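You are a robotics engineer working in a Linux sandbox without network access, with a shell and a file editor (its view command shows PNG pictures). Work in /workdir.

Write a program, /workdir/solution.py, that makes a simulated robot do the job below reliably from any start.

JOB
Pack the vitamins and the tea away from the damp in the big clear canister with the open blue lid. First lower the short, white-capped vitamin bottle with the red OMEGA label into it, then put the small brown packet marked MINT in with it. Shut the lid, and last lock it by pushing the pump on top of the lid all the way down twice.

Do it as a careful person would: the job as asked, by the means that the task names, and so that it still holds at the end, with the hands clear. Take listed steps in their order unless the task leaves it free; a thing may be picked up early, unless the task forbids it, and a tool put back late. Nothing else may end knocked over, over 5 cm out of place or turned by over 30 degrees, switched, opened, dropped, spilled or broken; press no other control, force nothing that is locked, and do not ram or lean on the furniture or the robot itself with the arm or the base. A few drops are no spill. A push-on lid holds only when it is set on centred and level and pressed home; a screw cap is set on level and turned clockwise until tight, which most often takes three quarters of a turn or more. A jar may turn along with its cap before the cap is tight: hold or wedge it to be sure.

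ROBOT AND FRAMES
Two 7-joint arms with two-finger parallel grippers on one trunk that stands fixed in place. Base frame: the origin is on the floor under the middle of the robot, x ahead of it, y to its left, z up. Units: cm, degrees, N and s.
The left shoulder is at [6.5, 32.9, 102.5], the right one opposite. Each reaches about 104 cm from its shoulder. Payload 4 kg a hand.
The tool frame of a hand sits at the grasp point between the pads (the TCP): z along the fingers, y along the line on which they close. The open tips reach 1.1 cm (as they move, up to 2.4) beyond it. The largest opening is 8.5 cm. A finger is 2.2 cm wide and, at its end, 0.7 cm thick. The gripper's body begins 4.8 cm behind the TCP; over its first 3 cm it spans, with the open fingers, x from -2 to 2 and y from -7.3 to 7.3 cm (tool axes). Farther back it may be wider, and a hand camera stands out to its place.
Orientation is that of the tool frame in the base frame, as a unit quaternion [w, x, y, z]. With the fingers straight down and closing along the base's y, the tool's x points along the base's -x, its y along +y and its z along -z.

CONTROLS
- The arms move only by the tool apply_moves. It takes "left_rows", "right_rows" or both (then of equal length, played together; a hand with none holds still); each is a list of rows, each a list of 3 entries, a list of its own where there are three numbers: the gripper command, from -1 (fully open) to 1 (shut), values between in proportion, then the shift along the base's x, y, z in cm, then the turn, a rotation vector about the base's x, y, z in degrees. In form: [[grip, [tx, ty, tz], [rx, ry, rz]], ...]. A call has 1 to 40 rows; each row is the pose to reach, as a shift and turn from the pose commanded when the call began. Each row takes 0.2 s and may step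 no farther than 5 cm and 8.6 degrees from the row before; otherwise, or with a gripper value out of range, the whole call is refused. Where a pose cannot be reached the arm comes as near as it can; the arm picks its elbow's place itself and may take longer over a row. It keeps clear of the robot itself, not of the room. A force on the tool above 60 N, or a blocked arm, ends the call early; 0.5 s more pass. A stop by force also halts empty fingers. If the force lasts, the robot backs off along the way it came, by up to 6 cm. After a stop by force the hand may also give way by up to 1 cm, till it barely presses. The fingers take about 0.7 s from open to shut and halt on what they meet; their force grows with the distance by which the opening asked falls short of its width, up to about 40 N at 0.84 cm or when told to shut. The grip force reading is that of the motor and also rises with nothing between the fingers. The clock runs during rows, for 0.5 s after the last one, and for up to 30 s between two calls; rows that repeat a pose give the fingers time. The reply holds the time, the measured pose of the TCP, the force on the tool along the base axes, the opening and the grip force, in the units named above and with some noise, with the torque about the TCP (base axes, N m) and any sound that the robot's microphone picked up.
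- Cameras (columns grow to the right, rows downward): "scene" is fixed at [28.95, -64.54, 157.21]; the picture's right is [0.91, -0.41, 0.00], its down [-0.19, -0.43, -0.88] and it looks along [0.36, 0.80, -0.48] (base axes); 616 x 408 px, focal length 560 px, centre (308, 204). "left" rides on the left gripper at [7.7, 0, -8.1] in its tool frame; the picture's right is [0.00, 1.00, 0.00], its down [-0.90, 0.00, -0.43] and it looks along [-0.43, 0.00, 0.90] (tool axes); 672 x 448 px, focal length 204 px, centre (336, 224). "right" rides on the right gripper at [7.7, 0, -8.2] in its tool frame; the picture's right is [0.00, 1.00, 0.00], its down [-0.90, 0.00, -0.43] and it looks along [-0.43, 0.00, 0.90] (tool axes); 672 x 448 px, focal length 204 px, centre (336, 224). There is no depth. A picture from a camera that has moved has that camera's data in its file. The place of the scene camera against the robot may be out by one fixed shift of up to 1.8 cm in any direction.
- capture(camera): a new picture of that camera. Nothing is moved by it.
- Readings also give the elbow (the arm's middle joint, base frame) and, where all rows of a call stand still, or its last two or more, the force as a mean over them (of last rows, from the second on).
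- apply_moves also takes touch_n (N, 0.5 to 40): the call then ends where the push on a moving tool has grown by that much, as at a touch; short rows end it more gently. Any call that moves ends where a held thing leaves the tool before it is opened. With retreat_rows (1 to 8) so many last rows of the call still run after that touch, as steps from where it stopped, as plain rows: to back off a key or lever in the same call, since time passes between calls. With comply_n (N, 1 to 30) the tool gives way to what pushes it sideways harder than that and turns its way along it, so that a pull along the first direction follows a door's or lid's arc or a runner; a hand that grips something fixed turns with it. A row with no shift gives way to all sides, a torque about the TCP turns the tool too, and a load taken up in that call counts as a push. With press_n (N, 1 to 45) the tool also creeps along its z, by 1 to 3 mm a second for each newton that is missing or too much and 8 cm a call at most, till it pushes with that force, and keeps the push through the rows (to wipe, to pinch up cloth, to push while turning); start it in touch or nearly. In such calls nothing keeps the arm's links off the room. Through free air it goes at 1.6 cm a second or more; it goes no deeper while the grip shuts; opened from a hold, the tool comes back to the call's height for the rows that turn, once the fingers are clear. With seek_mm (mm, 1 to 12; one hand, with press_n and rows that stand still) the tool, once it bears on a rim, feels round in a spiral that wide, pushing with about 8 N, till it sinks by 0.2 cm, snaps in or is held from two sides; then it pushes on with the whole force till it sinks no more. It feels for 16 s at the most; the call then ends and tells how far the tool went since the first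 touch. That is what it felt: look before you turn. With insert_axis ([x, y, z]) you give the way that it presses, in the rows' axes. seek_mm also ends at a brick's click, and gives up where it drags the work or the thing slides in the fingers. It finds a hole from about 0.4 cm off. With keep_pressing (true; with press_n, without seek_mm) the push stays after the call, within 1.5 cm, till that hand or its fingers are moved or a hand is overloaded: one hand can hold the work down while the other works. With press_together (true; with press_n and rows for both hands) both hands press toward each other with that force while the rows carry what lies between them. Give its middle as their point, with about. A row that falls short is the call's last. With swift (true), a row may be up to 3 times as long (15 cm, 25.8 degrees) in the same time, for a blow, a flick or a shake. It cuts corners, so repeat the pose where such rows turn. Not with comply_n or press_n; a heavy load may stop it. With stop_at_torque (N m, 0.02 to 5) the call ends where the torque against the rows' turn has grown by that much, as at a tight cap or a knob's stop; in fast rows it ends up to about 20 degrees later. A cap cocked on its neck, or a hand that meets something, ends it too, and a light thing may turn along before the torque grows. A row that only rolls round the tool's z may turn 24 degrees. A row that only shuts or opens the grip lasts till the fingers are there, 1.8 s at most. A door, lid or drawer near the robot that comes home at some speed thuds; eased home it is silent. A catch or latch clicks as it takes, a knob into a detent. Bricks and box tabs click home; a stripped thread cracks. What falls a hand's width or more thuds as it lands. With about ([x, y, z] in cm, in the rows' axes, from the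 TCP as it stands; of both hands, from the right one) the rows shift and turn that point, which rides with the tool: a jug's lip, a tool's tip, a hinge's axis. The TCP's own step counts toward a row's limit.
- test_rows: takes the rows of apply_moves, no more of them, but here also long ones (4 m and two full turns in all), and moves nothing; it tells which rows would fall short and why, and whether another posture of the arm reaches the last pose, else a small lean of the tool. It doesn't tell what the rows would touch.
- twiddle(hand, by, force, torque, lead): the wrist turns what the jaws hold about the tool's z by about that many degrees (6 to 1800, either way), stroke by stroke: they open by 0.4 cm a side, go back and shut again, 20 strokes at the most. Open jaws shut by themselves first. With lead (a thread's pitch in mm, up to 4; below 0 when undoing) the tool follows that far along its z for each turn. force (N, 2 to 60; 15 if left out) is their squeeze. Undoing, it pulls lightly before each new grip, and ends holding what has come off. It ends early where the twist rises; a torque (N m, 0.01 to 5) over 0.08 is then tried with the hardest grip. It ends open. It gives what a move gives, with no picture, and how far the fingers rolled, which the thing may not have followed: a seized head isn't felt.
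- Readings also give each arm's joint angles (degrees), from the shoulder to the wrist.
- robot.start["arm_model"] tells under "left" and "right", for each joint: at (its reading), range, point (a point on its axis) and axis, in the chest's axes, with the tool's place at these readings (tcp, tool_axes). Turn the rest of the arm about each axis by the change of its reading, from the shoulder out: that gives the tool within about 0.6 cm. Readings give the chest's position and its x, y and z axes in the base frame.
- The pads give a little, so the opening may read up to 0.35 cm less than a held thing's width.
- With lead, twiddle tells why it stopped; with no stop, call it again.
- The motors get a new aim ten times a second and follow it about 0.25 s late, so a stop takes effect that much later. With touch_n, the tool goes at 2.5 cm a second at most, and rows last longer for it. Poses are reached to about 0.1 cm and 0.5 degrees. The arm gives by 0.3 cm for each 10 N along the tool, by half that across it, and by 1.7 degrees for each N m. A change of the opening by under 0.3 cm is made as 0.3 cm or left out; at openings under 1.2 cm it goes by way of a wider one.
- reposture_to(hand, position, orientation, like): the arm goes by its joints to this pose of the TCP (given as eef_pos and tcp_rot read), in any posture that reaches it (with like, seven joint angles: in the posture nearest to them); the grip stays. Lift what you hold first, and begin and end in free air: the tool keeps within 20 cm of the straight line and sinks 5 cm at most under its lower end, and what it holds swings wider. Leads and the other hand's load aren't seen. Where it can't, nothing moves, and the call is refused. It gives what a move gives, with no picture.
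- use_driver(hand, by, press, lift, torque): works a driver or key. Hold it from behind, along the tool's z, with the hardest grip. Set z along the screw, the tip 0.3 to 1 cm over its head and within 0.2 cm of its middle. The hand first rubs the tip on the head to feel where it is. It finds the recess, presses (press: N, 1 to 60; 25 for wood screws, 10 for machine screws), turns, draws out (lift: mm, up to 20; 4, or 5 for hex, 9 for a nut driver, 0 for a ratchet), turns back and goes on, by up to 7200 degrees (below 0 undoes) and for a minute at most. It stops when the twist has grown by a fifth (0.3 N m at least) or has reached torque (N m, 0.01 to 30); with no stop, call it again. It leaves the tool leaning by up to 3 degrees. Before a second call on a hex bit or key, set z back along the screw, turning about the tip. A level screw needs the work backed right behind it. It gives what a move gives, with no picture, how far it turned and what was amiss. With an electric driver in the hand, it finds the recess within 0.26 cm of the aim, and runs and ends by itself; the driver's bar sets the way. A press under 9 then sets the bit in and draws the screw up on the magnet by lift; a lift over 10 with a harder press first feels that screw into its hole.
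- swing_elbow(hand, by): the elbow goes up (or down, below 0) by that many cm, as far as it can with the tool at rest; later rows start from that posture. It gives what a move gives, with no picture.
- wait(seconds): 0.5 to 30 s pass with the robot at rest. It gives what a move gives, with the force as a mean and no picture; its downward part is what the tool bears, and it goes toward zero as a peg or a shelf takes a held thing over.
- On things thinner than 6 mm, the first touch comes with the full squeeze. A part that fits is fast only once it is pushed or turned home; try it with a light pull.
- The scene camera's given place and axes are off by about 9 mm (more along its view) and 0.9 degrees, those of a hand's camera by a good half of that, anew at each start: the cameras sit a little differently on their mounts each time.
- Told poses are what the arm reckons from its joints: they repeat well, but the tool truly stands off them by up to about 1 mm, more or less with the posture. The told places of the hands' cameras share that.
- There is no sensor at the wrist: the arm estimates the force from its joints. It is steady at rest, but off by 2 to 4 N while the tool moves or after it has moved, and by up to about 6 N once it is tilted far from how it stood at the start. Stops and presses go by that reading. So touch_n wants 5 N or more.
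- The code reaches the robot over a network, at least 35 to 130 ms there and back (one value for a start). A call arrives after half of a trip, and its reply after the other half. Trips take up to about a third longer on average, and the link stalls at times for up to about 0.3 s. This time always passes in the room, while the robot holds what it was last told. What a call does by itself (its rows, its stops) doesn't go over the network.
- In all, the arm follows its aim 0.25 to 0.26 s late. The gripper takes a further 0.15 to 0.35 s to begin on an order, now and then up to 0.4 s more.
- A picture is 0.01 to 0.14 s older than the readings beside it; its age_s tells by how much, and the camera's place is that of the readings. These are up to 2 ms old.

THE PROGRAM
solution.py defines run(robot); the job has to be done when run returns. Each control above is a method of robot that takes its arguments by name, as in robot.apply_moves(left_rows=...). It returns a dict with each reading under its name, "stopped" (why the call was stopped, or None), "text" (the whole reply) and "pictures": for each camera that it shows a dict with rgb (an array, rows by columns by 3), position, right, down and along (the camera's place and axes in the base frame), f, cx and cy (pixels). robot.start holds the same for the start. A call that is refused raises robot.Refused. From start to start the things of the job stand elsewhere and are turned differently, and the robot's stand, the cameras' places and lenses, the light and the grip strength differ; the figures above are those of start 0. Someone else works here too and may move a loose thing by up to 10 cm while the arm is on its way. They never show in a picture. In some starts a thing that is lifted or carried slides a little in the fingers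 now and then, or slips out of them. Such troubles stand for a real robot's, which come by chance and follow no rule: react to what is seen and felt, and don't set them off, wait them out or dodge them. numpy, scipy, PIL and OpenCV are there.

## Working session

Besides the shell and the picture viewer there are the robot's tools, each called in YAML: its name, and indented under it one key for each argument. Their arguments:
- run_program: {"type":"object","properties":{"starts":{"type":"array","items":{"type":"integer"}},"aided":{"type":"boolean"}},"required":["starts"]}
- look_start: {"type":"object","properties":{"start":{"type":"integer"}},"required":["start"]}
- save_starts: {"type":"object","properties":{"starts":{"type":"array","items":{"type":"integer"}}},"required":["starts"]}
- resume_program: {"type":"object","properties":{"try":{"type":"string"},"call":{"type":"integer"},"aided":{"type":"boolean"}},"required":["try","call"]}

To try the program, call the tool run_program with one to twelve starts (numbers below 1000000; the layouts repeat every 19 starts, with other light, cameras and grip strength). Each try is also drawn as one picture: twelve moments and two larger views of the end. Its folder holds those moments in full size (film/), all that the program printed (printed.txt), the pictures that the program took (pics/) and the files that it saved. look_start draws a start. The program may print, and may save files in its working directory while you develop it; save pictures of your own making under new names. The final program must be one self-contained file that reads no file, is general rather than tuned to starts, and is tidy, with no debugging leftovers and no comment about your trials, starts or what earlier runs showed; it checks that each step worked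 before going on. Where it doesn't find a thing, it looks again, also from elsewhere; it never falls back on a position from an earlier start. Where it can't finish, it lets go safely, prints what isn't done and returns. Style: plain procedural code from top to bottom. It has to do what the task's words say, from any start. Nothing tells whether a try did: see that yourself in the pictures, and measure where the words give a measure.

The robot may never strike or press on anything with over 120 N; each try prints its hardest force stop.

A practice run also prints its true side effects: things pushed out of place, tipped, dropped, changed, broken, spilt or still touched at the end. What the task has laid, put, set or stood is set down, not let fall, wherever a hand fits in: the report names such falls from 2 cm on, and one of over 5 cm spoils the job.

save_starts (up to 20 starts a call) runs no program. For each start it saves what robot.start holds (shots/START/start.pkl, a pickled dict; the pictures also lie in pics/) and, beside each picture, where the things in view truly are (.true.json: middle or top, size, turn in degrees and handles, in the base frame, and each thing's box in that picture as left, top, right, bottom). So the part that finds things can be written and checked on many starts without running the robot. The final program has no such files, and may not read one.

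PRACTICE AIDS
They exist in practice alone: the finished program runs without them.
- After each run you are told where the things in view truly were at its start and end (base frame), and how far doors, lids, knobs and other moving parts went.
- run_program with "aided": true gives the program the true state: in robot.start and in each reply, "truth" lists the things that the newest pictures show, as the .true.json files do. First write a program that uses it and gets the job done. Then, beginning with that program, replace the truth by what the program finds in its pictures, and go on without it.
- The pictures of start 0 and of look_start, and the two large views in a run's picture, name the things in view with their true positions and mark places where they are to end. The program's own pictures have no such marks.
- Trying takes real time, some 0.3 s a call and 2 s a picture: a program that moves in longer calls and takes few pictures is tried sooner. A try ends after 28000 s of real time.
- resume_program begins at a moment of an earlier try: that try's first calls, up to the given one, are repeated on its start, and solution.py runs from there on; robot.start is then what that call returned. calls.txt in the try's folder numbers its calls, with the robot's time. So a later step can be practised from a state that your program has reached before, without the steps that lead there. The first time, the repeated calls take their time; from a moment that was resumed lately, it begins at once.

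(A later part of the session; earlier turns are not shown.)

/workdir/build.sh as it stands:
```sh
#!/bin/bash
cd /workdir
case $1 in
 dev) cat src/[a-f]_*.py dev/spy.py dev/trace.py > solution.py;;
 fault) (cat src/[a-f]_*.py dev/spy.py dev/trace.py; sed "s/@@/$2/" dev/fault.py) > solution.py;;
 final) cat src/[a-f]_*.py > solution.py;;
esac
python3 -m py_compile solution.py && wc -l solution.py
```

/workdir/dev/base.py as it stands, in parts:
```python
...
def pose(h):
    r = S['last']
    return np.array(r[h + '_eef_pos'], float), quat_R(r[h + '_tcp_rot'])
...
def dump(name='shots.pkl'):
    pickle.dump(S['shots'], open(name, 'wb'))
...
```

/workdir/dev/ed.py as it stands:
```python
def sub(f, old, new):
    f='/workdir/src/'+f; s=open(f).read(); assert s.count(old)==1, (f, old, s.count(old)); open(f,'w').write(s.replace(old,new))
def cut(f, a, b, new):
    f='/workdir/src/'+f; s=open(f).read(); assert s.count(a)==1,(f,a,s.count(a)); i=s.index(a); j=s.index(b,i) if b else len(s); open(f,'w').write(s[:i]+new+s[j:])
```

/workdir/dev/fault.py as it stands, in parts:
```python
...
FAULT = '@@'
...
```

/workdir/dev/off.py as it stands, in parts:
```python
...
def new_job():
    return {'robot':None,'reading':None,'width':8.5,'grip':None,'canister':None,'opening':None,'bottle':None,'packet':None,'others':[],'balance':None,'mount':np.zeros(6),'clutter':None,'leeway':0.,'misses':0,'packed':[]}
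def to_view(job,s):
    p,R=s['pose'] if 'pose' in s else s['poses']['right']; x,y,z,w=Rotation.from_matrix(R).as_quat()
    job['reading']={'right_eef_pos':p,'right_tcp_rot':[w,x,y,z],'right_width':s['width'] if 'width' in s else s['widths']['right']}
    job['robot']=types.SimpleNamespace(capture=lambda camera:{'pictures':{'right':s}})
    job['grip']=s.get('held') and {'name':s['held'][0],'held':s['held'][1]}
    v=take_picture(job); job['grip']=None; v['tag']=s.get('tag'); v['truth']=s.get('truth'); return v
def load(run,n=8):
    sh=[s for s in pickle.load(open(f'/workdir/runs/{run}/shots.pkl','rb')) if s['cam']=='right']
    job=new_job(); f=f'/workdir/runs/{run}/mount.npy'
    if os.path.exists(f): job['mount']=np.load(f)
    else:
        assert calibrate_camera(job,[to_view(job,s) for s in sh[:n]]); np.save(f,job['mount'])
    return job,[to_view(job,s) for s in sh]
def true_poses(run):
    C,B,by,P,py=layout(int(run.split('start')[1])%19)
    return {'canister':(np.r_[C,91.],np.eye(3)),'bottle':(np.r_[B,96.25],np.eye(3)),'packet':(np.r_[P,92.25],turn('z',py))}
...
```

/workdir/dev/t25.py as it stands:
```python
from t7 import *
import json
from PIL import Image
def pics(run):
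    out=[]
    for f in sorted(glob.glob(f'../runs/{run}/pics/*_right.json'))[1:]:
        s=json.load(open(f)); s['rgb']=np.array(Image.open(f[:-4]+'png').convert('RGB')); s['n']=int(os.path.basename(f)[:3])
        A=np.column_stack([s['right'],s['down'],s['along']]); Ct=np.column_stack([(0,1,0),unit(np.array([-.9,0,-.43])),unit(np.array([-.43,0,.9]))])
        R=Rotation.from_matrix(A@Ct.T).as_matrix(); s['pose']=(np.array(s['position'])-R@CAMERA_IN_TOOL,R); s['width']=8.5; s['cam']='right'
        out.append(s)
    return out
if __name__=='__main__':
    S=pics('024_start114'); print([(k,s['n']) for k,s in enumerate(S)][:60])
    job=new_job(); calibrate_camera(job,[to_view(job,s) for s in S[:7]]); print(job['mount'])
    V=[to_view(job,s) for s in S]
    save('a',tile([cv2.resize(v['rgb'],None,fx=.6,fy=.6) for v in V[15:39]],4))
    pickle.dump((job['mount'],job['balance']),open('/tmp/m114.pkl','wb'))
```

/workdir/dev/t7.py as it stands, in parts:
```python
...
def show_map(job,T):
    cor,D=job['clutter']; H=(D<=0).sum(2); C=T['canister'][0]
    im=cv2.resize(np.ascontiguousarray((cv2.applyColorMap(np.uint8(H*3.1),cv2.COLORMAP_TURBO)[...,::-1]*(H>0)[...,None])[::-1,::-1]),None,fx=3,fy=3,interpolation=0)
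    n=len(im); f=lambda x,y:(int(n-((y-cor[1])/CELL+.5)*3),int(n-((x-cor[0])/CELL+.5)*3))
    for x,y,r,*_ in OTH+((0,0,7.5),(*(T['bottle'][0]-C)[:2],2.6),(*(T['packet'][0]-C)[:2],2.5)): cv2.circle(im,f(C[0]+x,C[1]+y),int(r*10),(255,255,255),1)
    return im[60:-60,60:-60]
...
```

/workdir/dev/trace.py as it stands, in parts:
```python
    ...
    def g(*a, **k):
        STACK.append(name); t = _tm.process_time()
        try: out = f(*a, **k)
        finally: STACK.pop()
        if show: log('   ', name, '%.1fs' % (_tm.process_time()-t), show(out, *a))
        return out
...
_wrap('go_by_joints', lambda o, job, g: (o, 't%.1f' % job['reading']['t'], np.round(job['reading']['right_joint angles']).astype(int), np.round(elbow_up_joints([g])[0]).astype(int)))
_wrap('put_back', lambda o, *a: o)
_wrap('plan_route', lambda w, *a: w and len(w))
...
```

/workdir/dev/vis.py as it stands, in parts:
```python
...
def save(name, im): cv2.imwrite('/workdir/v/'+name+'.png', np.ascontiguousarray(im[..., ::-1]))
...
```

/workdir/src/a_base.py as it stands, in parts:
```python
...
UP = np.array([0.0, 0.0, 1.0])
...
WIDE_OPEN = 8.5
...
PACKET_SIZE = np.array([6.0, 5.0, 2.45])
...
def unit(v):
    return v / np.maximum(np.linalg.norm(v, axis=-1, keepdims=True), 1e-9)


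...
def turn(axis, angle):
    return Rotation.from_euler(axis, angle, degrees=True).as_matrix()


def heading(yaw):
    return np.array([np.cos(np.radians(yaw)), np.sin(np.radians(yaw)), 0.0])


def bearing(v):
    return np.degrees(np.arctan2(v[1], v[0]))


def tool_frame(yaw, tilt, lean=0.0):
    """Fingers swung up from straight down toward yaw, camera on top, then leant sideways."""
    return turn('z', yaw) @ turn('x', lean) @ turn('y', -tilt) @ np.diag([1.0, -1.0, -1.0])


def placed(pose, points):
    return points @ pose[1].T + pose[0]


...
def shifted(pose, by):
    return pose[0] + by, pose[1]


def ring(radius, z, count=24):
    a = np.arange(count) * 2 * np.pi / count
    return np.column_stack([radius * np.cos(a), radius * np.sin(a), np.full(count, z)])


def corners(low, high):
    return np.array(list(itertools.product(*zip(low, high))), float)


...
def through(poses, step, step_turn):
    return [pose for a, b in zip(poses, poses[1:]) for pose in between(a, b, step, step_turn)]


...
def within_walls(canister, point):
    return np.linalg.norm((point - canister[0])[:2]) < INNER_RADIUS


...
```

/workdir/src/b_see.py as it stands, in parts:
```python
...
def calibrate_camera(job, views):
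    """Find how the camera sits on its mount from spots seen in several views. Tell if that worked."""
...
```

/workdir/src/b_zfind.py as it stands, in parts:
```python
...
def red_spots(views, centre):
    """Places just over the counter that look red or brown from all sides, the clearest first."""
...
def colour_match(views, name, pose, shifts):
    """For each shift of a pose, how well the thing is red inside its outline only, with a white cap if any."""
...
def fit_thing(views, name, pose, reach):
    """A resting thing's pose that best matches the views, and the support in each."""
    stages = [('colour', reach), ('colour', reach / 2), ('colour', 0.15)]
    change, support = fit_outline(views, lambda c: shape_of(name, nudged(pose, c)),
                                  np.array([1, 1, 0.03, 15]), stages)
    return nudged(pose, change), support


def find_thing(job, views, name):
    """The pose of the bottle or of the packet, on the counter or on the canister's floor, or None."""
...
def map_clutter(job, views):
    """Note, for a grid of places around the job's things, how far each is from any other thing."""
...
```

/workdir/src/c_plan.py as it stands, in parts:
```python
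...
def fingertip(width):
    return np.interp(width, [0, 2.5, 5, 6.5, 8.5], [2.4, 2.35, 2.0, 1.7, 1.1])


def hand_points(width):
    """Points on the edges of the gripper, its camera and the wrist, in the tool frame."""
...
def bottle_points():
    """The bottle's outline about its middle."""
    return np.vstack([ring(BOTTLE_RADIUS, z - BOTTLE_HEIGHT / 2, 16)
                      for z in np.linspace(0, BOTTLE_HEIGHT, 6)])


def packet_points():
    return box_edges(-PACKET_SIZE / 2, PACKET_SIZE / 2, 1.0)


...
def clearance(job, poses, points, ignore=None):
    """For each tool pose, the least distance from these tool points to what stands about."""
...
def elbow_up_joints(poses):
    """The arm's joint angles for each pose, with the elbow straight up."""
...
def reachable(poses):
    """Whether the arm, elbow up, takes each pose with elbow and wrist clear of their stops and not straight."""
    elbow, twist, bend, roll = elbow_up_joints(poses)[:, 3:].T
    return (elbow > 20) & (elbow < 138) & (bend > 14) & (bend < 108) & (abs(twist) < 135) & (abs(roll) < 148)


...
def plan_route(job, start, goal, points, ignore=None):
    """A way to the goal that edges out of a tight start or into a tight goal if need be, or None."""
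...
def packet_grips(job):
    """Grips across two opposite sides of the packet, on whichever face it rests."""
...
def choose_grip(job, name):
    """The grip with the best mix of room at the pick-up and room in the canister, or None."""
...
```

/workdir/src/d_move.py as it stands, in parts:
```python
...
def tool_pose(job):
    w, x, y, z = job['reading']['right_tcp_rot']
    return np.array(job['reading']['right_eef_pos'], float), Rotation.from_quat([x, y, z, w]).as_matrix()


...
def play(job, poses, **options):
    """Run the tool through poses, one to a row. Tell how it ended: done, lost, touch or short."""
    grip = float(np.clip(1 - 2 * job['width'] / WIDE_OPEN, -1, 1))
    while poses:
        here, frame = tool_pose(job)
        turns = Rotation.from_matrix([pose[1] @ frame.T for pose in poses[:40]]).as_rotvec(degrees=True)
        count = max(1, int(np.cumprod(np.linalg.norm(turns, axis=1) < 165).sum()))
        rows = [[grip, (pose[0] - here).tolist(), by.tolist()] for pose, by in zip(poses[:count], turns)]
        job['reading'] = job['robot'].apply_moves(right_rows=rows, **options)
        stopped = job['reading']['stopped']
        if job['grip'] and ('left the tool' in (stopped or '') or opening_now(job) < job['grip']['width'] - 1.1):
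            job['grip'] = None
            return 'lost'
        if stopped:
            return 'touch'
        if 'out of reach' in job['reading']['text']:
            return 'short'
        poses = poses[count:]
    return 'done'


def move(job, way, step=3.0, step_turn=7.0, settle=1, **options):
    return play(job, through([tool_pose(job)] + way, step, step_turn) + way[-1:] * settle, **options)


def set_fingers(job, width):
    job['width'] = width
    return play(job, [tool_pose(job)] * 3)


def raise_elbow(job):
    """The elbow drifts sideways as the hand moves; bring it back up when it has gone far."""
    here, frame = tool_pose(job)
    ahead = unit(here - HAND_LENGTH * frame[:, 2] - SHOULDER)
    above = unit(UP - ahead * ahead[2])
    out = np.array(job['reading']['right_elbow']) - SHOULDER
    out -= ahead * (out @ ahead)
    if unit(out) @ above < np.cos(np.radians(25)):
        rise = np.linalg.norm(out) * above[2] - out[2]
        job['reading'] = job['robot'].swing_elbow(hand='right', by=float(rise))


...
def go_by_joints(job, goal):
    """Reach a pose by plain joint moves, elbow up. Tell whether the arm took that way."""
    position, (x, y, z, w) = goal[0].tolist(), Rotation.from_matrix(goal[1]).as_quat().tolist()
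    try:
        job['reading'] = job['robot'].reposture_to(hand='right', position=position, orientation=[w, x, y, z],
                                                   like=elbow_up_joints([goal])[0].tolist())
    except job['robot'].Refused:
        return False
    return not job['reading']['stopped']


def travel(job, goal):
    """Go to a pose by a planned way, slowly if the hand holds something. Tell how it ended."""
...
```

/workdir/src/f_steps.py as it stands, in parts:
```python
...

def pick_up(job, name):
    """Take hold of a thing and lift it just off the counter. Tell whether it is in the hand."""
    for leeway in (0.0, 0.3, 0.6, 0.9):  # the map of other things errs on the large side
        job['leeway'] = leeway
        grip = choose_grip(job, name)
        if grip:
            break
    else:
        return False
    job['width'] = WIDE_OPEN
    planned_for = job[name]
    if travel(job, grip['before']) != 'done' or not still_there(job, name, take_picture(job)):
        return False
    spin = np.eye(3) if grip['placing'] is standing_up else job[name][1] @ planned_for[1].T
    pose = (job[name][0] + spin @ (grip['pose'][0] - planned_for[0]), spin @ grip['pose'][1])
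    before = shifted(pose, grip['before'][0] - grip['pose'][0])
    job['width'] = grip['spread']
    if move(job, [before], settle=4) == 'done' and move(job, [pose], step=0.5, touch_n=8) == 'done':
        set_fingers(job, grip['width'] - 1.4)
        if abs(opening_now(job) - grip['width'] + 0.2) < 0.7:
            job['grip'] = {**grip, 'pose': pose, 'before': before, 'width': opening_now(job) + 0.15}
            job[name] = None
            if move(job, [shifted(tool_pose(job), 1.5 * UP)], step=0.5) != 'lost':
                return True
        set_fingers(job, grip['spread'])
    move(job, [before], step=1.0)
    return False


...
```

```bash
cd /workdir/dev && grep -n "def save" -A4 vis.py; cat > t26.py <<'EOF'
from t25 import *
S=pics('024_start114')
job=new_job(); calibrate_camera(job,[to_view(job,s) for s in S[:7]])
V=[to_view(job,s) for s in S]
T=true_poses('024_start114'); job['canister']=T['canister']; job['opening']=100; job['packed']=['bottle']; job['bottle']=(np.array([64.6,.8,96.75]),np.eye(3))
P=(np.array([73.1,7.7,92.25]),turn('z',-19))
for a in (17,27,37,47):
    W=V[a:a+10]
    for U in (W[:7],W):
        job['packet']=None
        print(a,len(U),'spots',np.array(red_spots(U,job['canister'][0]))[:,:2].tolist(), find_thing(job,U,'packet'))
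    print(' true', colour_match(W,'packet',P,np.zeros((1,3))), fit_thing(W,'packet',P,.3))
    job['packet']=P; map_clutter(job,W)
    for lw in (0,.3,.6,.9):
        job['leeway']=lw; g=choose_grip(job,'packet'); print('  ',lw,g and (g['kind'],g['room'],g['pose'][0]))
        if g: break
EOF
python3 t26.py
```

```text
22:def save(name, im): cv2.imwrite('/workdir/v/'+name+'.png', np.ascontiguousarray(im[..., ::-1]))
23-def tile(ims, n):
24-    h = max(i.shape[0] for i in ims); w = max(i.shape[1] for i in ims)
25-    out = np.zeros((h*((len(ims)+n-1)//n), w*n, 3), np.uint8)
26-    for k, i in enumerate(ims):
17 7 spots [[61.0, 28.5], [73.5, 8.0], [64.5, 1.0], [42.5, 43.0], [46.5, 35.0], [50.0, 43.0]] (array([73.11,  7.48, 92.25]), array([[-0.95, -0.32,  0.  ],
       [ 0.32, -0.95,  0.  ],
       [ 0.  ,  0.  ,  1.  ]]))
17 10 spots [[73.5, 8.0], [61.0, 28.5], [64.5, 1.0], [50.5, 43.0]] (array([73.1 ,  7.47, 92.26]), array([[-0.95, -0.32,  0.  ],
       [ 0.32, -0.95,  0.  ],
       [ 0.  ,  0.  ,  1.  ]]))
 true [0.5] ((array([73.1 ,  7.46, 92.27]), array([[ 0.95,  0.32,  0.  ],
       [-0.32,  0.95,  0.  ],
       [ 0.  ,  0.  ,  1.  ]])), array([0.6 , 0.67, 0.75, 0.96, 0.82, 0.85, 0.98, 0.95, 0.91, 0.78]))
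   0 None
   0.3 None
   0.6 None
   0.9 None
27 7 spots [[61.0, 28.5], [64.5, 1.0], [73.5, 8.0], [42.0, 43.0], [46.5, 35.0], [50.0, 42.5]] (array([73.09,  7.45, 92.21]), array([[-0.95, -0.32,  0.  ],
       [ 0.32, -0.95,  0.  ],
       [ 0.  ,  0.  ,  1.  ]]))
27 10 spots [[73.0, 8.0], [61.0, 28.5], [64.5, 1.0], [50.5, 43.0]] (array([73.11,  7.46, 92.21]), array([[-0.95, -0.32,  0.  ],
       [ 0.32, -0.95,  0.  ],
       [ 0.  ,  0.  ,  1.  ]]))
 true [0.47] ((array([73.11,  7.46, 92.22]), array([[ 0.95,  0.33,  0.  ],
       [-0.33,  0.95,  0.  ],
       [ 0.  ,  0.  ,  1.  ]])), array([0.57, 0.69, 0.74, 0.96, 0.85, 0.89, 0.97, 0.97, 0.91, 0.77]))
   0 None
   0.3 None
   0.6 None
   0.9 None
37 7 spots [[61.0, 28.5], [64.5, 1.0], [73.5, 8.0], [42.5, 42.5], [46.5, 35.0], [50.0, 42.5]] (array([73.08,  7.46, 92.22]), array([[-0.95, -0.31,  0.  ],
       [ 0.31, -0.95,  0.  ],
       [ 0.  ,  0.  ,  1.  ]]))
37 10 spots [[73.5, 8.0], [61.0, 28.5], [64.5, 1.0], [50.5, 42.5], [105.5, 35.0]] (array([73.1 ,  7.45, 92.22]), array([[-0.95, -0.32,  0.  ],
       [ 0.32, -0.95,  0.  ],
       [ 0.  ,  0.  ,  1.  ]]))
 true [0.48] ((array([73.09,  7.45, 92.24]), array([[ 0.95,  0.32,  0.  ],
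       [-0.32,  0.95,  0.  ],
       [ 0.  ,  0.  ,  1.  ]])), array([0.57, 0.63, 0.72, 0.88, 0.87, 0.85, 0.93, 0.95, 0.89, 0.78]))
   0 None
   0.3 None
   0.6 None
   0.9 None
47 7 spots [[61.0, 28.5], [73.5, 8.0], [64.5, 1.0], [42.0, 43.0], [46.5, 35.0], [50.0, 42.5]] (array([73.1 ,  7.46, 92.2 ]), array([[-0.95, -0.31,  0.  ],
       [ 0.31, -0.95,  0.  ],
       [ 0.  ,  0.  ,  1.  ]]))
47 10 spots [[73.5, 8.0], [61.0, 28.5], [64.5, 1.0], [50.5, 43.0]] (array([73.12,  7.46, 92.2 ]), array([[-0.95, -0.32,  0.  ],
       [ 0.32, -0.95,  0.  ],
       [ 0.  ,  0.  ,  1.  ]]))
 true [0.47] ((array([73.12,  7.46, 92.22]), array([[ 0.95,  0.32,  0.  ],
       [-0.32,  0.95,  0.  ],
       [ 0.  ,  0.  ,  1.  ]])), array([0.55, 0.63, 0.7 , 0.91, 0.87, 0.91, 0.95, 0.91, 0.92, 0.83]))
   0 None
   0.3 None
   0.6 None
   0.9 None
```

View /workdir/v/a.png

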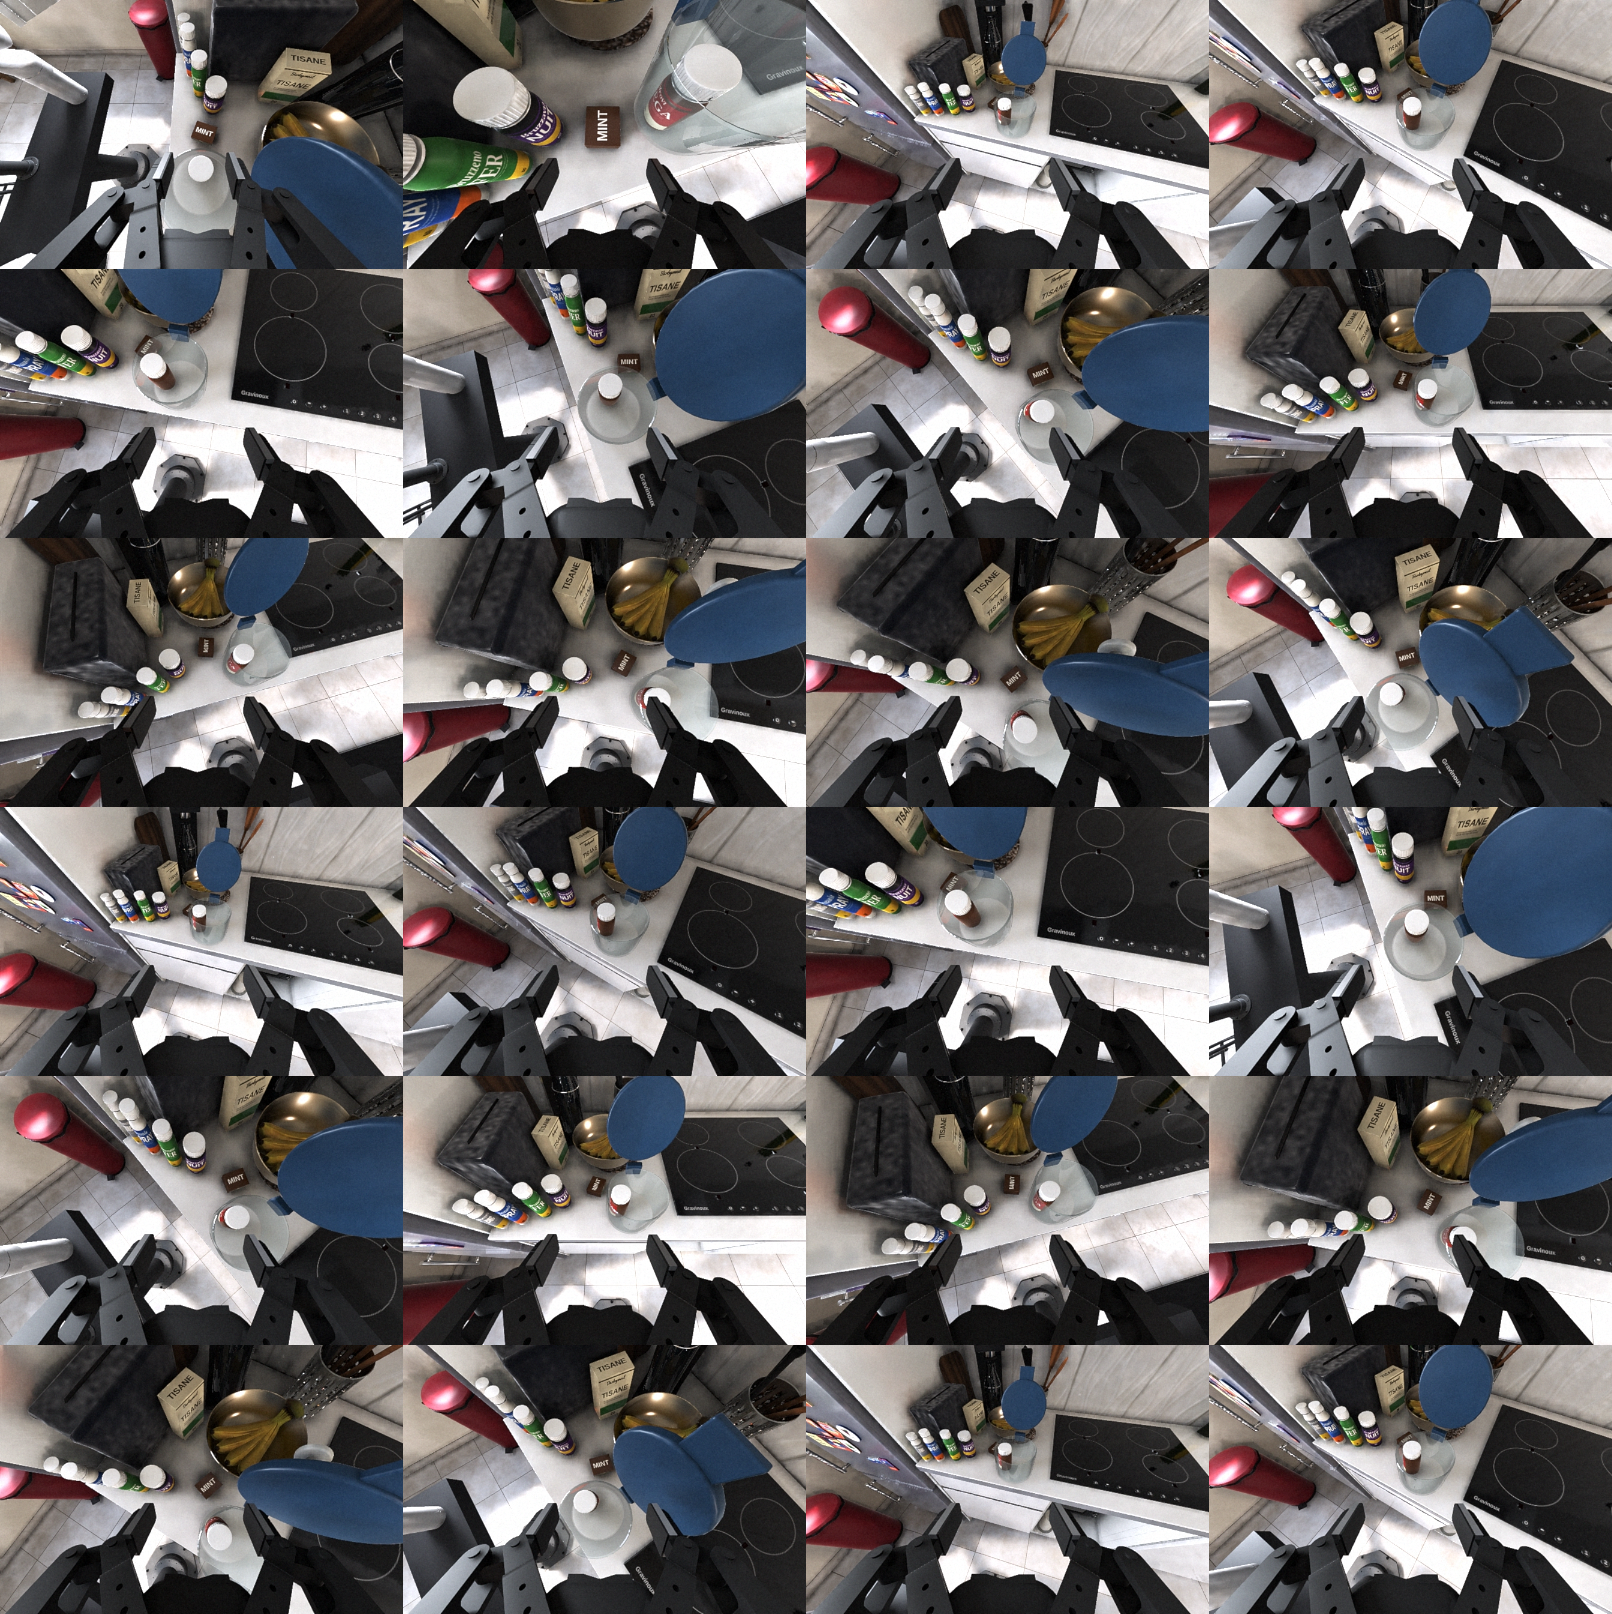

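```bash
cd /workdir/dev && cat t22.py; cat > t27.py <<'EOF'
from t25 import *
S=pics('024_start114')
job=new_job(); calibrate_camera(job,[to_view(job,s) for s in S[:7]])
V=[to_view(job,s) for s in S]
T=true_poses('024_start114'); job['canister']=T['canister']; job['opening']=100; job['packed']=['bottle']; job['bottle']=(np.array([64.6,.8,96.75]),np.eye(3))
job['packet']=P=(np.array([73.1,7.5,92.25]),turn('z',-19))
map_clutter(job,V[17:27]); T['packet']=P
pickle.dump({k:v for k,v in job.items() if k!='robot'},open('/tmp/j114.pkl','wb'))
save('a',show_map(job,T))
G=packet_grips(job); ok=reachable([g['pose'] for g in G]); print(len(G),ok.sum())
rows=[]
for g,o in zip(G,ok):
    h=hand_points(g['spread']); r=clearance(job,[g['pose']],h,'packet')[0]; r2=clearance(dict(job,clutter=None),[g['pose']],h,'packet')[0]
    rows.append((r,r2,o,round(bearing(g['pose'][1][:,0])),g['kind'],elbow_up_joints([g['pose']])[0].round()))
for r in sorted(rows,key=lambda r:-r[0])[:12]: print('%.2f %.2f'%r[:2],*r[2:])
print()
for r in sorted([r for r in rows if r[2]],key=lambda r:-r[0])[:12]: print('%.2f %.2f'%r[:2],*r[2:])
EOF
python3 t27.py
```

```text
from t7 import *
import collections
M=pickle.load(open('maps.pkl','rb')); mode=sys.argv[1]; rng=np.random.default_rng(2); cases=[]
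if mode=='lying': cases=[c[:2] for c in pickle.load(open('cases.pkl','rb'))]
else:
    name='packet' if mode=='packet' else 'bottle'
    for run in M:
        job=new_job(); T=true_poses(run); job.update(T); job['opening']=100; job['clutter']=M[run]; C=T['canister'][0]; k=0
        while k<int(sys.argv[2]):
            d=rng.uniform(1,10)*heading(rng.uniform(0,360)); pose=(T[name][0]+d,turn('z',rng.uniform(0,360)))
            if name=='packet': job['bottle']=None
            pts=placed(pose,bottle_points() if name=='bottle' else packet_points())
            if clearance(job,[(np.zeros(3),np.eye(3))],pts[pts[:,2]>92],name)[0]<0.5 or pose[0][0]<C[0]-8 or within_walls(job['canister'],pose[0]): continue
            cases.append((run,pose)); k+=1
tally=collections.Counter(); bad=[]; t0=time.time(); name='packet' if mode=='packet' else 'bottle'
for run,pose in cases:
    if run=='014_start80': continue
    job=new_job(); T=true_poses(run); job.update(T); job['opening']=100; job['clutter']=M[run]; C=T['canister'][0]; job[name]=pose
    if name=='packet': job['bottle']=(C+(0,4,5.7),np.eye(3))
    for job['leeway'] in (0,.3,.6,.9):
        g=choose_grip(job,name)
        if g: break
    if not g: tally['no grip']+=1; bad.append((run[9:],(pose[0]-C)[:2].round(1).tolist())); continue
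    tally['lee%.1f'%job['leeway']]+=1
    hub=(C+(-4,8,26),tool_frame(30,35)); args=(job,hub,g['before'],hand_points(8.5),None)
    tally['in '+('plain' if plain_route(*args) else 'edged' if plan_route(*args) else 'NONE')]+=1
    job['grip']=g; job[name]=None; down=g['placing'](job,g)
    args=(job,shifted(g['pose'],1.5*UP),down['way'][0],moving_points(job,0),name)
    tally['out '+('plain' if plain_route(*args) else 'edged' if plan_route(*args) else 'NONE')]+=1
print(mode,sorted(tally.items()),bad,time.time()-t0)
840 147
0.96 0.96 False -7 (1, 10, 1, 9) [ 36.  74.  -0.   0.  14. 104. -41.]
0.86 1.46 False 3 (1, 10, 1, 9) [ 36.  74.  -0.   0.  13. 102. -31.]
0.75 1.14 False -179 (1, 0, 0, 9) [ 34.  75.  -0.   0.   8. 110. 149.]
0.68 0.68 False -17 (1, 10, 1, 9) [ 36.  75.  -0.   0.  14. 106. -50.]
0.68 0.68 False 171 (1, 0, 0, 9) [ 34.  75.  -0.   0.   7. 111. 139.]
0.55 1.14 False 1 (1, 0, 0, 9) [ 34.  75.  -0.   0.   8. 110. -31.]
0.46 0.58 False 161 (1, 0, 0, 9) [ 33.  75.  -0.   0.   6. 112. 129.]
0.40 0.68 False -9 (1, 0, 0, 9) [ 34.  75.  -0.   0.   7. 111. -41.]
0.36 0.36 False -27 (1, 10, 1, 9) [ 35.  75.  -0.   0.  14. 108. -60.]
0.36 0.58 False -19 (1, 0, 0, 9) [ 33.  75.  -0.   0.   6. 112. -51.]
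0.27 0.58 False -19 (1, 0, 1, 9) [ 33.  75.  -0.   0.   6. 112. -50.]
0.27 0.58 False 161 (1, 0, -1, 9) [ 33.  75.  -0.   0.   6. 112. 130.]

-0.11 -0.11 True -19 (1, 30, 1, 0) [ 40.  66.  -0.  21.  26.  78. -62.]
-0.11 -0.11 True 6 (1, 30, 1, 9) [ 40.  63.  -0.  28.  26.  72. -42.]
-0.15 -0.15 True 6 (1, 30, 0, 9) [ 41.  60.  -0.  35.  27.  69. -44.]
-0.16 -0.16 True -44 (1, 30, -1, 9) [ 44.  66.  -0.  21.  29.  81. -87.]
-0.17 -0.17 True 1 (1, 40, 1, 0) [ 40.  52.  -0.  59.  37.  43. -60.]
-0.18 -0.18 True -19 (1, 40, 0, 0) [ 45.  60.  -0.  42.  40.  65. -77.]
-0.18 -0.18 True -14 (1, 30, 1, 9) [ 36.  54.  -0.  48.  19.  52. -56.]
-0.19 -0.19 True -29 (1, 50, 1, 0) [ 48.  67.  -0.  32.  51.  74. -89.]
-0.19 -0.19 True 1 (1, 30, 0, 0) [ 38.  54.  -0.  47.  22.  56. -46.]
-0.19 -0.19 True -29 (1, 40, 0, 0) [ 46.  68.  -0.  23.  39.  79. -79.]
-0.20 -0.20 True -2 (1, 20, 1, 9) [ 32.  60.  -0.  31.   3.  67. -33.]
-0.25 -0.25 True -19 (1, 30, 0, 0) [ 41.  64.  -0.  27.  27.  75. -64.]
```

```bash
cd /workdir/dev && for r in 116 120 113; do echo $r; awk '{print $4}' ../runs/024_start$r/calls.txt | sed 's/apply_moves/m/;s/capture/C/;s/reposture_to/R/;s/swing_elbow/s/' | tr -d '\n'; echo; done; cat > t28.py <<'EOF'
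from t25 import *
for run in sys.argv[1:]:
    S=pics(run); job=new_job(); calibrate_camera(job,[to_view(job,s) for s in S[:7]]); V=[to_view(job,s) for s in S]
    T=true_poses(run); job['canister']=T['canister']; job['opening']=100
    starts=[k for k,s in enumerate(S) if np.linalg.norm(np.array(s['position'])-(32,-9,131))<1]
    for a in starts:
        job['bottle']=job['packet']=None
        for n in ('bottle','packet'): job[n]=find_thing(job,V[a:a+10],n)
        print(run,a,[(n,job[n] and job[n][0], job[n] and job[n][1][2,2].round(1), T[n][0]) for n in ('bottle','packet')])
EOF
python3 t28.py 024_start116 024_start120
```

```text
116
mmRmCRmCRmCmCmCmCmCmCmCmCmCmCmCmmmmmCmmmmCmCmmmmmRmmCRmCRmCmCmCmCmCsmCmCmCmCmmmmmCmmmmCmmCmmmmCmCmmmmmmmmmmm
120
mmRmCRmCRmCmCmCmCmCsmCmCmCmCmCmCmCmmmmmCmmmmCmmCRmCRmCmCmCmCRmCRmCRmCmCmCmCmCmCmmmmmCmmmmCsmCmmmmCmCmmmmmmmmm
113
mmRmCRmCRmCRmCmCmCmCmCmCmCmCmCmCmCmmmmmCmmmmCmCmmmmmmCmmmmCsmCmmmmCmCmmmmmmmmm
024_start116 0 [('bottle', array([73.75, 17.13, 96.29]), np.float64(1.0), array([73.8 , 17.2 , 96.25])), ('packet', array([59.43, 10.15, 92.2 ]), np.float64(1.0), array([59.4 , 10.2 , 92.25]))]
024_start116 16 [('bottle', array([59.38,  1.18, 96.7 ]), np.float64(1.0), array([73.8 , 17.2 , 96.25])), ('packet', array([68.09, 12.81, 92.22]), np.float64(1.0), array([59.4 , 10.2 , 92.25]))]
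024_start120 0 [('bottle', array([71.54, 16.83, 96.04]), np.float64(1.0), array([71.5 , 17.  , 96.25])), ('packet', array([56.09,  5.82, 92.  ]), np.float64(1.0), array([56.  ,  6.  , 92.25]))]
024_start120 16 [('bottle', array([59.57, -4.28, 96.57]), np.float64(1.0), array([71.5 , 17.  , 96.25])), ('packet', array([56.1 ,  5.79, 92.02]), np.float64(1.0), array([56.  ,  6.  , 92.25]))]
```

```bash
cd /workdir/dev && cat > t29.py <<'EOF'
from t7 import *
import collections
M=pickle.load(open('maps.pkl','rb')); print(list(M))
name=sys.argv[1]; rng=np.random.default_rng(5); out=[]
for run in M:
    if run=='014_start80': continue
    job=new_job(); T=true_poses(run); job.update(T); job['opening']=100; job['clutter']=M[run]; C=T['canister'][0]; k=0
    if name=='packet': job['bottle']=(C+(0,4,5.7),np.eye(3))
    for _ in range(2000):
        d=rng.uniform(5,10)*heading(rng.uniform(0,360)); pose=(T[name][0]+d,T[name][1])
        pts=placed(pose,bottle_points() if name=='bottle' else packet_points())
        if clearance(job,[(np.zeros(3),np.eye(3))],pts[pts[:,2]>92],name)[0]<0.8 or pose[0][0]<C[0]-8 or within_walls(job['canister'],pose[0]): continue
        j=dict(job); j[name]=pose
        for j['leeway'] in (0,.3,.6,.9):
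            g=choose_grip(j,name)
            if g: break
        out.append((run,pose,bool(g),j['leeway'])); k+=1
        if k==int(sys.argv[2]): break
    print(run,C[:2],[( (p[0]-C)[:2].round(0).tolist()) for r,p,ok,_ in out if r==run and not ok],[l for r,p,ok,l in out if r==run and ok and l],flush=True)
pickle.dump(out,open(f'moved_{name}.pkl','wb')); print(sum(o[2] for o in out),len(out))
EOF
(timeout 570 python3 t29.py packet 12 > /tmp/p.txt &  timeout 570 python3 t29.py bottle 12 > /tmp/b.txt; wait); cat /tmp/p.txt; tail -n +2 /tmp/b.txt
```

```text
['014_start76', '014_start77', '014_start78', '014_start79', '014_start80', '014_start81', '014_start82', '014_start83', '014_start84', '014_start85', '015_start86', '015_start87', '015_start88', '015_start89', '015_start90', '015_start91', '015_start92', '015_start93', '015_start94']
014_start76 [64.5 -3. ] [[6.0, 13.0], [8.0, 12.0], [5.0, 11.0], [7.0, 11.0], [7.0, 10.0]] [0.3, 0.9]
014_start77 [64.5 -8. ] [[6.0, 10.0], [6.0, 11.0]] [0.6]
014_start78 [59.5 -3. ] [[8.0, 10.0], [5.0, 11.0]] [0.9]
014_start79 [59.5 -3. ] [[9.0, 9.0], [8.0, 11.0], [6.0, 11.0]] []
014_start81 [64.5 -3. ] [] [0.6]
014_start82 [59.5 -8. ] [] []
014_start83 [59.5 -8. ] [] []
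014_start84 [59.5 -8. ] [[5.0, 10.0], [8.0, 10.0]] [0.6]
014_start85 [59.5 -3. ] [] []
015_start86 [ 59.5 -13. ] [] []
015_start87 [59.5 -8. ] [] []
015_start88 [54.5 -8. ] [] []
015_start89 [64.5 -3. ] [] [0.6]
015_start90 [59.5 -8. ] [] []
015_start91 [54.5 -8. ] [] []
015_start92 [54.5 -8. ] [] []
015_start93 [ 64.5 -13. ] [] [0.3]
015_start94 [64.5 -8. ] [] []
202 216
014_start76 [64.5 -3. ] [] [0.6, 0.3, 0.3]
014_start77 [64.5 -8. ] [] [0.6, 0.6]
014_start78 [59.5 -3. ] [[7.0, 26.0]] [0.3, 0.3, 0.6, 0.3]
014_start79 [59.5 -3. ] [] [0.3, 0.6, 0.3, 0.3]
014_start81 [64.5 -3. ] [] [0.3, 0.9, 0.3]
014_start82 [59.5 -8. ] [] []
014_start83 [59.5 -8. ] [] [0.3, 0.6, 0.3, 0.3, 0.9]
014_start84 [59.5 -8. ] [] []
014_start85 [59.5 -3. ] [] [0.6]
015_start86 [ 59.5 -13. ] [] []
015_start87 [59.5 -8. ] [] [0.3, 0.6]
015_start88 [54.5 -8. ] [] []
015_start89 [64.5 -3. ] [] []
015_start90 [59.5 -8. ] [] [0.6]
015_start91 [54.5 -8. ] [] []
015_start92 [54.5 -8. ] [] []
015_start93 [ 64.5 -13. ] [] [0.3, 0.9]
015_start94 [64.5 -8. ] [[8.0, 7.0], [9.0, 8.0]] [0.6]
213 216
```

```bash
cd /workdir/dev && cat >> ../src/c_plan.py <<'EOF'
def slides_out(job):
    """Shifts along the counter that take the packet to where it can be gripped, the shortest first."""
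    middle, axes = job['packet']
    upper_half = packet_points()[packet_points() @ axes[2] > 0]
    for far in (3, 5, 7, 9):
        # The canister stands on the counter, so the packet stays on it if it comes no nearer than that.
        pulls = [far * heading(yaw) for yaw in range(60, 271, 15)
                 if middle[0] + far * heading(yaw)[0] > job['canister'][0][0] - 3]
        rooms = np.array([clearance(job, [(middle + share * pull, axes) for share in np.linspace(0.2, 1, 5)],
                                    upper_half, 'packet').min() for pull in pulls])
        ends = [shifted(job['packet'], pull + 7 * UP) for pull in pulls]
        for k in np.argsort(-clearance(job, ends, ring(6, 0), 'packet'))[:5] if pulls else ():
            if rooms[k] > 0.3 and choose_grip({**job, 'packet': shifted(job['packet'], pulls[k])}, 'packet'):
                yield pulls[k]


def fingertips_on_packet(job, pull):
    """The roomiest way to set the shut fingertips on the packet and draw it along, or None."""
    middle, axes = job['packet']
    spot = middle + UP * (abs(axes[2]) @ PACKET_SIZE) / 2
    hand, tips = hand_points(0), corners((-1.1, -0.7, fingertip(0)), (1.1, 0.7, fingertip(0)))
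    poses = []
    for yaw, tilt, roll in itertools.product(range(-45, 106, 15), range(10, 61, 10), range(-90, 91, 30)):
        frame = tool_frame(yaw, tilt) @ turn('z', roll)
        lowest = tips[tips @ frame[2] < (tips @ frame[2]).min() + 0.01].mean(0)
        poses.append((spot + 0.8 * unit(pull) - frame @ lowest, frame))
    rooms = np.where(reachable(poses), clearance(job, poses, hand, 'packet'), -1)
    best, best_room = None, 0.4
    for k in np.argsort(-rooms)[:40]:
        back = 5 * unit(0.5 * UP - poses[k][1][:, 2])
        way = [shifted(poses[k], by) for by in (back, 0, pull, pull + back)]
        steps = through(way, 1.5, 10)
        room = min(rooms[k], clearance(job, steps, hand, 'packet').min())
        if room > best_room and reachable(steps).all():
            best, best_room = way, room
    return best


EOF
cat > t30.py <<'EOF'
from t7 import *
M=pickle.load(open('maps.pkl','rb')); jobs=[pickle.load(open('/tmp/j114.pkl','rb'))]
for run,pose,ok,lw in pickle.load(open('moved_packet.pkl','rb')):
    if ok and lw<0.5: continue
    job=new_job(); T=true_poses(run); job.update(T); job['opening']=100; job['clutter']=M[run]; C=T['canister'][0]
    job['bottle']=(C+(0,4,5.7),np.eye(3)); job['packet']=pose; jobs.append(job)
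for job in jobs:
    t=time.time(); job['leeway']=0; C=job['canister'][0]; way=None; n=0
    for pull in slides_out(job):
        n+=1; way=fingertips_on_packet(job,pull)
        if way: break
    if way:
        hub=(C+(-4,8,26),tool_frame(30,35)); R=way[1][1]
        print(C[:2],(job['packet'][0]-C)[:2],n,pull[:2],'room %.2f'%clearance(job,through(way,1.5,10),hand_points(0),'packet').min(),'dir %.0f tilt %.0f cam %.0f'%(bearing(R[:,2]),np.degrees(np.arccos(-R[2,2])),bearing(R[:,0])),
          bool(plan_route(job,hub,way[0],hand_points(8.5))),bool(plan_route(job,hub,way[0],hand_points(0))),bool(plan_route(job,way[-1],hub,hand_points(8.5))),'%.1fs'%(time.time()-t))
    else: print(C[:2],(job['packet'][0]-C)[:2],n,'NONE','%.1fs'%(time.time()-t))
EOF
python3 t30.py
```

```text
[64.5 -3. ] [ 8.6 10.5] 1 [-6.76  1.81] room 0.69 dir -15 tilt 40 cam -81 True True True 2.2s
[64.5 -3. ] [ 6.04 13.07] 1 [-3.  0.] room 1.30 dir 0 tilt 60 cam 74 True True True 0.6s
[64.5 -3. ] [ 7.88 11.94] 1 [-5.  0.] room 1.10 dir -15 tilt 30 cam -78 True True True 1.5s
[64.5 -3. ] [ 9.44 16.79] 2 NONE 2.6s
[64.5 -3. ] [ 5.43 11.03] 1 [-2.12  2.12] room 1.55 dir -15 tilt 30 cam -78 True True True 1.1s
[64.5 -3. ] [ 7.32 11.03] 1 [-4.83  1.29] room 1.22 dir -15 tilt 40 cam -81 True True True 1.5s
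[64.5 -3. ] [ 7.25 10.38] 2 [-6.76  1.81] room 0.87 dir 0 tilt 20 cam 90 True True True 2.4s
[64.5 -8. ] [ 6.41 10.08] 1 [-0.78  2.9 ] room 0.93 dir -15 tilt 40 cam -81 True True True 0.9s
[64.5 -8. ] [ 6.05 11.09] 1 [-2.12  2.12] room 1.55 dir -15 tilt 30 cam -78 True True True 0.6s
[64.5 -8. ] [ 7.38 13.3 ] 1 [-3.  0.] room 1.35 dir 0 tilt 20 cam 62 True True True 1.1s
[59.5 -3. ] [8.22 9.96] 1 [-2.12  2.12] room 0.81 dir 0 tilt 20 cam -90 True True True 1.0s
[59.5 -3. ] [ 4.92 11.04] 1 [-2.12  2.12] room 1.60 dir -15 tilt 30 cam -78 True True True 1.0s
[59.5 -3. ] [ 7.85 12.25] 1 [-2.9  -0.78] room 1.06 dir -15 tilt 30 cam -78 True True True 0.8s
[59.5 -3. ] [8.7  9.19] 1 [-2.12  2.12] room 0.46 dir 0 tilt 20 cam 90 True True True 1.1s
[59.5 -3. ] [ 8.14 10.91] 1 [-2.12  2.12] room 0.76 dir 0 tilt 20 cam -90 True True True 0.8s
[59.5 -3. ] [ 6.43 10.72] 1 [0.78 2.9 ] room 0.76 dir 0 tilt 20 cam -90 True True True 0.7s
[64.5 -3. ] [ 3.5  14.43] 1 [-2.6 -1.5] room 2.36 dir 0 tilt 60 cam 90 True True True 0.7s
[59.5 -8. ] [5.04 9.85] 1 [1.5 2.6] room 1.10 dir -30 tilt 20 cam 60 True True True 0.8s
[59.5 -8. ] [ 6.23 10.53] 1 [0.78 2.9 ] room 0.77 dir 0 tilt 20 cam -90 True True True 0.7s
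[59.5 -8. ] [7.87 9.71] 1 [-1.5  2.6] room 0.91 dir -30 tilt 20 cam -92 True True True 0.7s
[64.5 -3. ] [ 1.76 12.08] 1 [-2.6  1.5] room 3.14 dir -15 tilt 60 cam -64 True True True 1.7s
```

```bash
cd /workdir/dev && python3 - <<'EOF'
from ed import *
sub('c_plan.py', "    for far in (3, 5, 7, 9):\n", "    for far in (5, 7, 3, 9):\n")
sub('c_plan.py', "to where it can be gripped, the shortest first.", "to where it can be gripped.")
cut('f_steps.py', "def pick_up(job, name):", "    job['width'] = WIDE_OPEN\n    planned_for", '''def slide_packet(job):
    """Draw the packet out of a corner in which no grip fits, with the shut fingertips on its top."""
    way = next(filter(None, (fingertips_on_packet(job, pull) for pull in slides_out(job))), None)
    if way and set_fingers(job, 0.0) == 'done' and travel(job, way[0]) == 'done':
        _, start, end, away = way
        if move(job, [shifted(start, UP), shifted(start, -0.8 * UP)], step=0.3, touch_n=7) == 'touch':
            move(job, [shifted(tool_pose(job), end[0] - start[0])], step=0.3, press_n=9, insert_axis=[0, 0, -1])
        move(job, [shifted(tool_pose(job), away[0] - end[0])], step=1.0)


def pick_up(job, name):
    """Take hold of a thing and lift it just off the counter. Tell whether it is in the hand."""
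    for leeway in (0.0, 0.3, 0.6, 0.9):  # the map of other things errs on the large side
        job['leeway'] = leeway
        grip = choose_grip(job, name)
        if grip:
            break
    else:
        if name == 'packet':
            job['leeway'] = 0.3
            slide_packet(job)
        return False
''')
EOF
cat >> fault.py <<'EOF'
_pk_ = pack
def pack(job, name):
    if 'skip_bottle' in FAULT and name == 'bottle' and within_walls(job['canister'], job['bottle'][0]): return
    return _pk_(job, name)
EOF
sed -i "s/^_wrap('put_back'/_wrap('slide_packet', lambda o, *a: o)\n_wrap('put_back'/" trace.py; cd .. && ./build.sh fault skip_bottle
```

```text
1488 solution.py
```

resume_program:
  try: "024_start114"
  call: 54
  aided: true

```text
start 114: the program ran to its end; ended at 519 s after 219 calls; force stops 0; side effects: none; picture: runs/026_start114/film.png
truly, at the start (base frame, cm): vitamin bottle middle [76.8, 20.9, 96.2], turned 94.0 degrees; vacuum canister top [64.5, -3.0, 91.5], turned -90.0 degrees; mint packet middle [65.3, 10.1, 92.2], turned -19.0 degrees; vacuum canister lid middle [74.5, -3.0, 111.5], turned to 100.0 degrees (shut 0.0, open 100.0); vacuum canister pump middle [81.6, -3.0, 110.0], slid to -0.0 (shut 0.0, open 2.5); vitamin bottle middle [60.2, 35.5, 97.5], turned -40.0 degrees; throat spray bottle middle [61.5, 30.0, 98.2], turned -40.0 degrees; fridge magnet middle [54.1, 55.5, 105.0], turned -90.0 degrees; fridge magnet middle [54.1, 58.0, 120.6], turned -90.0 degrees; vitamin bottle middle [64.0, 23.5, 97.7], turned -40.0 degrees; fridge magnet middle [54.1, 61.1, 115.4], turned -90.0 degrees; hob power key middle [65.1, -34.8, 91.6], slid to -0.0 (shut 0.0, open 0.2); fridge magnet middle [54.1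, 63.6, 105.0], turned -90.0 degrees; hob minus key middle [65.1, -38.8, 91.6], slid to -0.0 (shut 0.0, open 0.2); fridge magnet middle [54.1, 53.8, 89.0], turned -90.0 degrees; hob plus key middle [65.1, -42.8, 91.6], slid to -0.0 (shut 0.0, open 0.2)
truly, at the end (base frame, cm): vitamin bottle middle [64.6, 0.8, 96.6], turned 149.0 degrees; vacuum canister top [64.5, -3.0, 91.5], turned -90.0 degrees; mint packet middle [72.3, 7.5, 92.2], turned -19.0 degrees; vacuum canister lid middle [74.5, -3.0, 111.5], turned to 100.0 degrees (shut 0.0, open 100.0); vacuum canister pump middle [81.6, -3.0, 110.0], slid to -0.0 (shut 0.0, open 2.5); fridge magnet middle [54.1, 58.0, 120.6], turned -90.0 degrees; fridge magnet middle [54.1, 61.1, 115.4], turned -90.0 degrees; fridge magnet middle [54.1, 55.5, 105.0], turned -90.0 degrees; fridge magnet middle [54.1, 64.9, 121.2], turned -90.0 degrees; fridge magnet middle [54.1, 63.6, 105.0], turned -90.0 degrees; fridge magnet middle [54.1, 68.3, 113.8], turned -90.0 degrees; fridge magnet middle [54.1, 70.1, 121.1], turned -90.0 degrees; vacuum canister middle [65.3, -3.0, 96.9], turned -90.0 degrees; fridge magnet middle [54.1, 70.4, 105.0], turned -90.0 degrees; fridge magnet middle [54.1, 65.4, 97.0], turned -90.0 degrees; fridge magnet middle [54.1, 74.9, 113.1], turned -90.0 degrees
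truly, parts that move: vacuum canister lid turns from 0 (shut) to 100 (open) degrees: 100 at the start, 100 to 100 on the way, 100 at the end; vacuum canister pump slides from 0 (shut) to 25 (open) mm: -0 at the start, -0 to -0 on the way, -0 at the end; hob power key slides from 0 (shut) to 2 (open) mm: -0 at the start, -0 to -0 on the way, -0 at the end; hob minus key slides from 0 (shut) to 2 (open) mm: -0 at the start, -0 to -0 on the way, -0 at the end; hob plus key slides from 0 (shut) to 2 (open) mm: -0 at the start, -0 to -0 on the way, -0 at the end; hob one zone key slides from 0 (shut) to 2 (open) mm: -0 at the start, -0 to -0 on the way, -0 at the end; soda maker seal slides from 0 (shut) to 12 (open) mm: 0 at the start, 0 to 0 on the way, 0 at the end; corner unit drawer slides from 0 (shut) to 450 (open) mm: 0 at the start, 0 to 0 on the way, 0 at the end
Stopped because the packet could not be brought into the canister. Not done: put the packet in, shut the lid, push the pump down twice.
```

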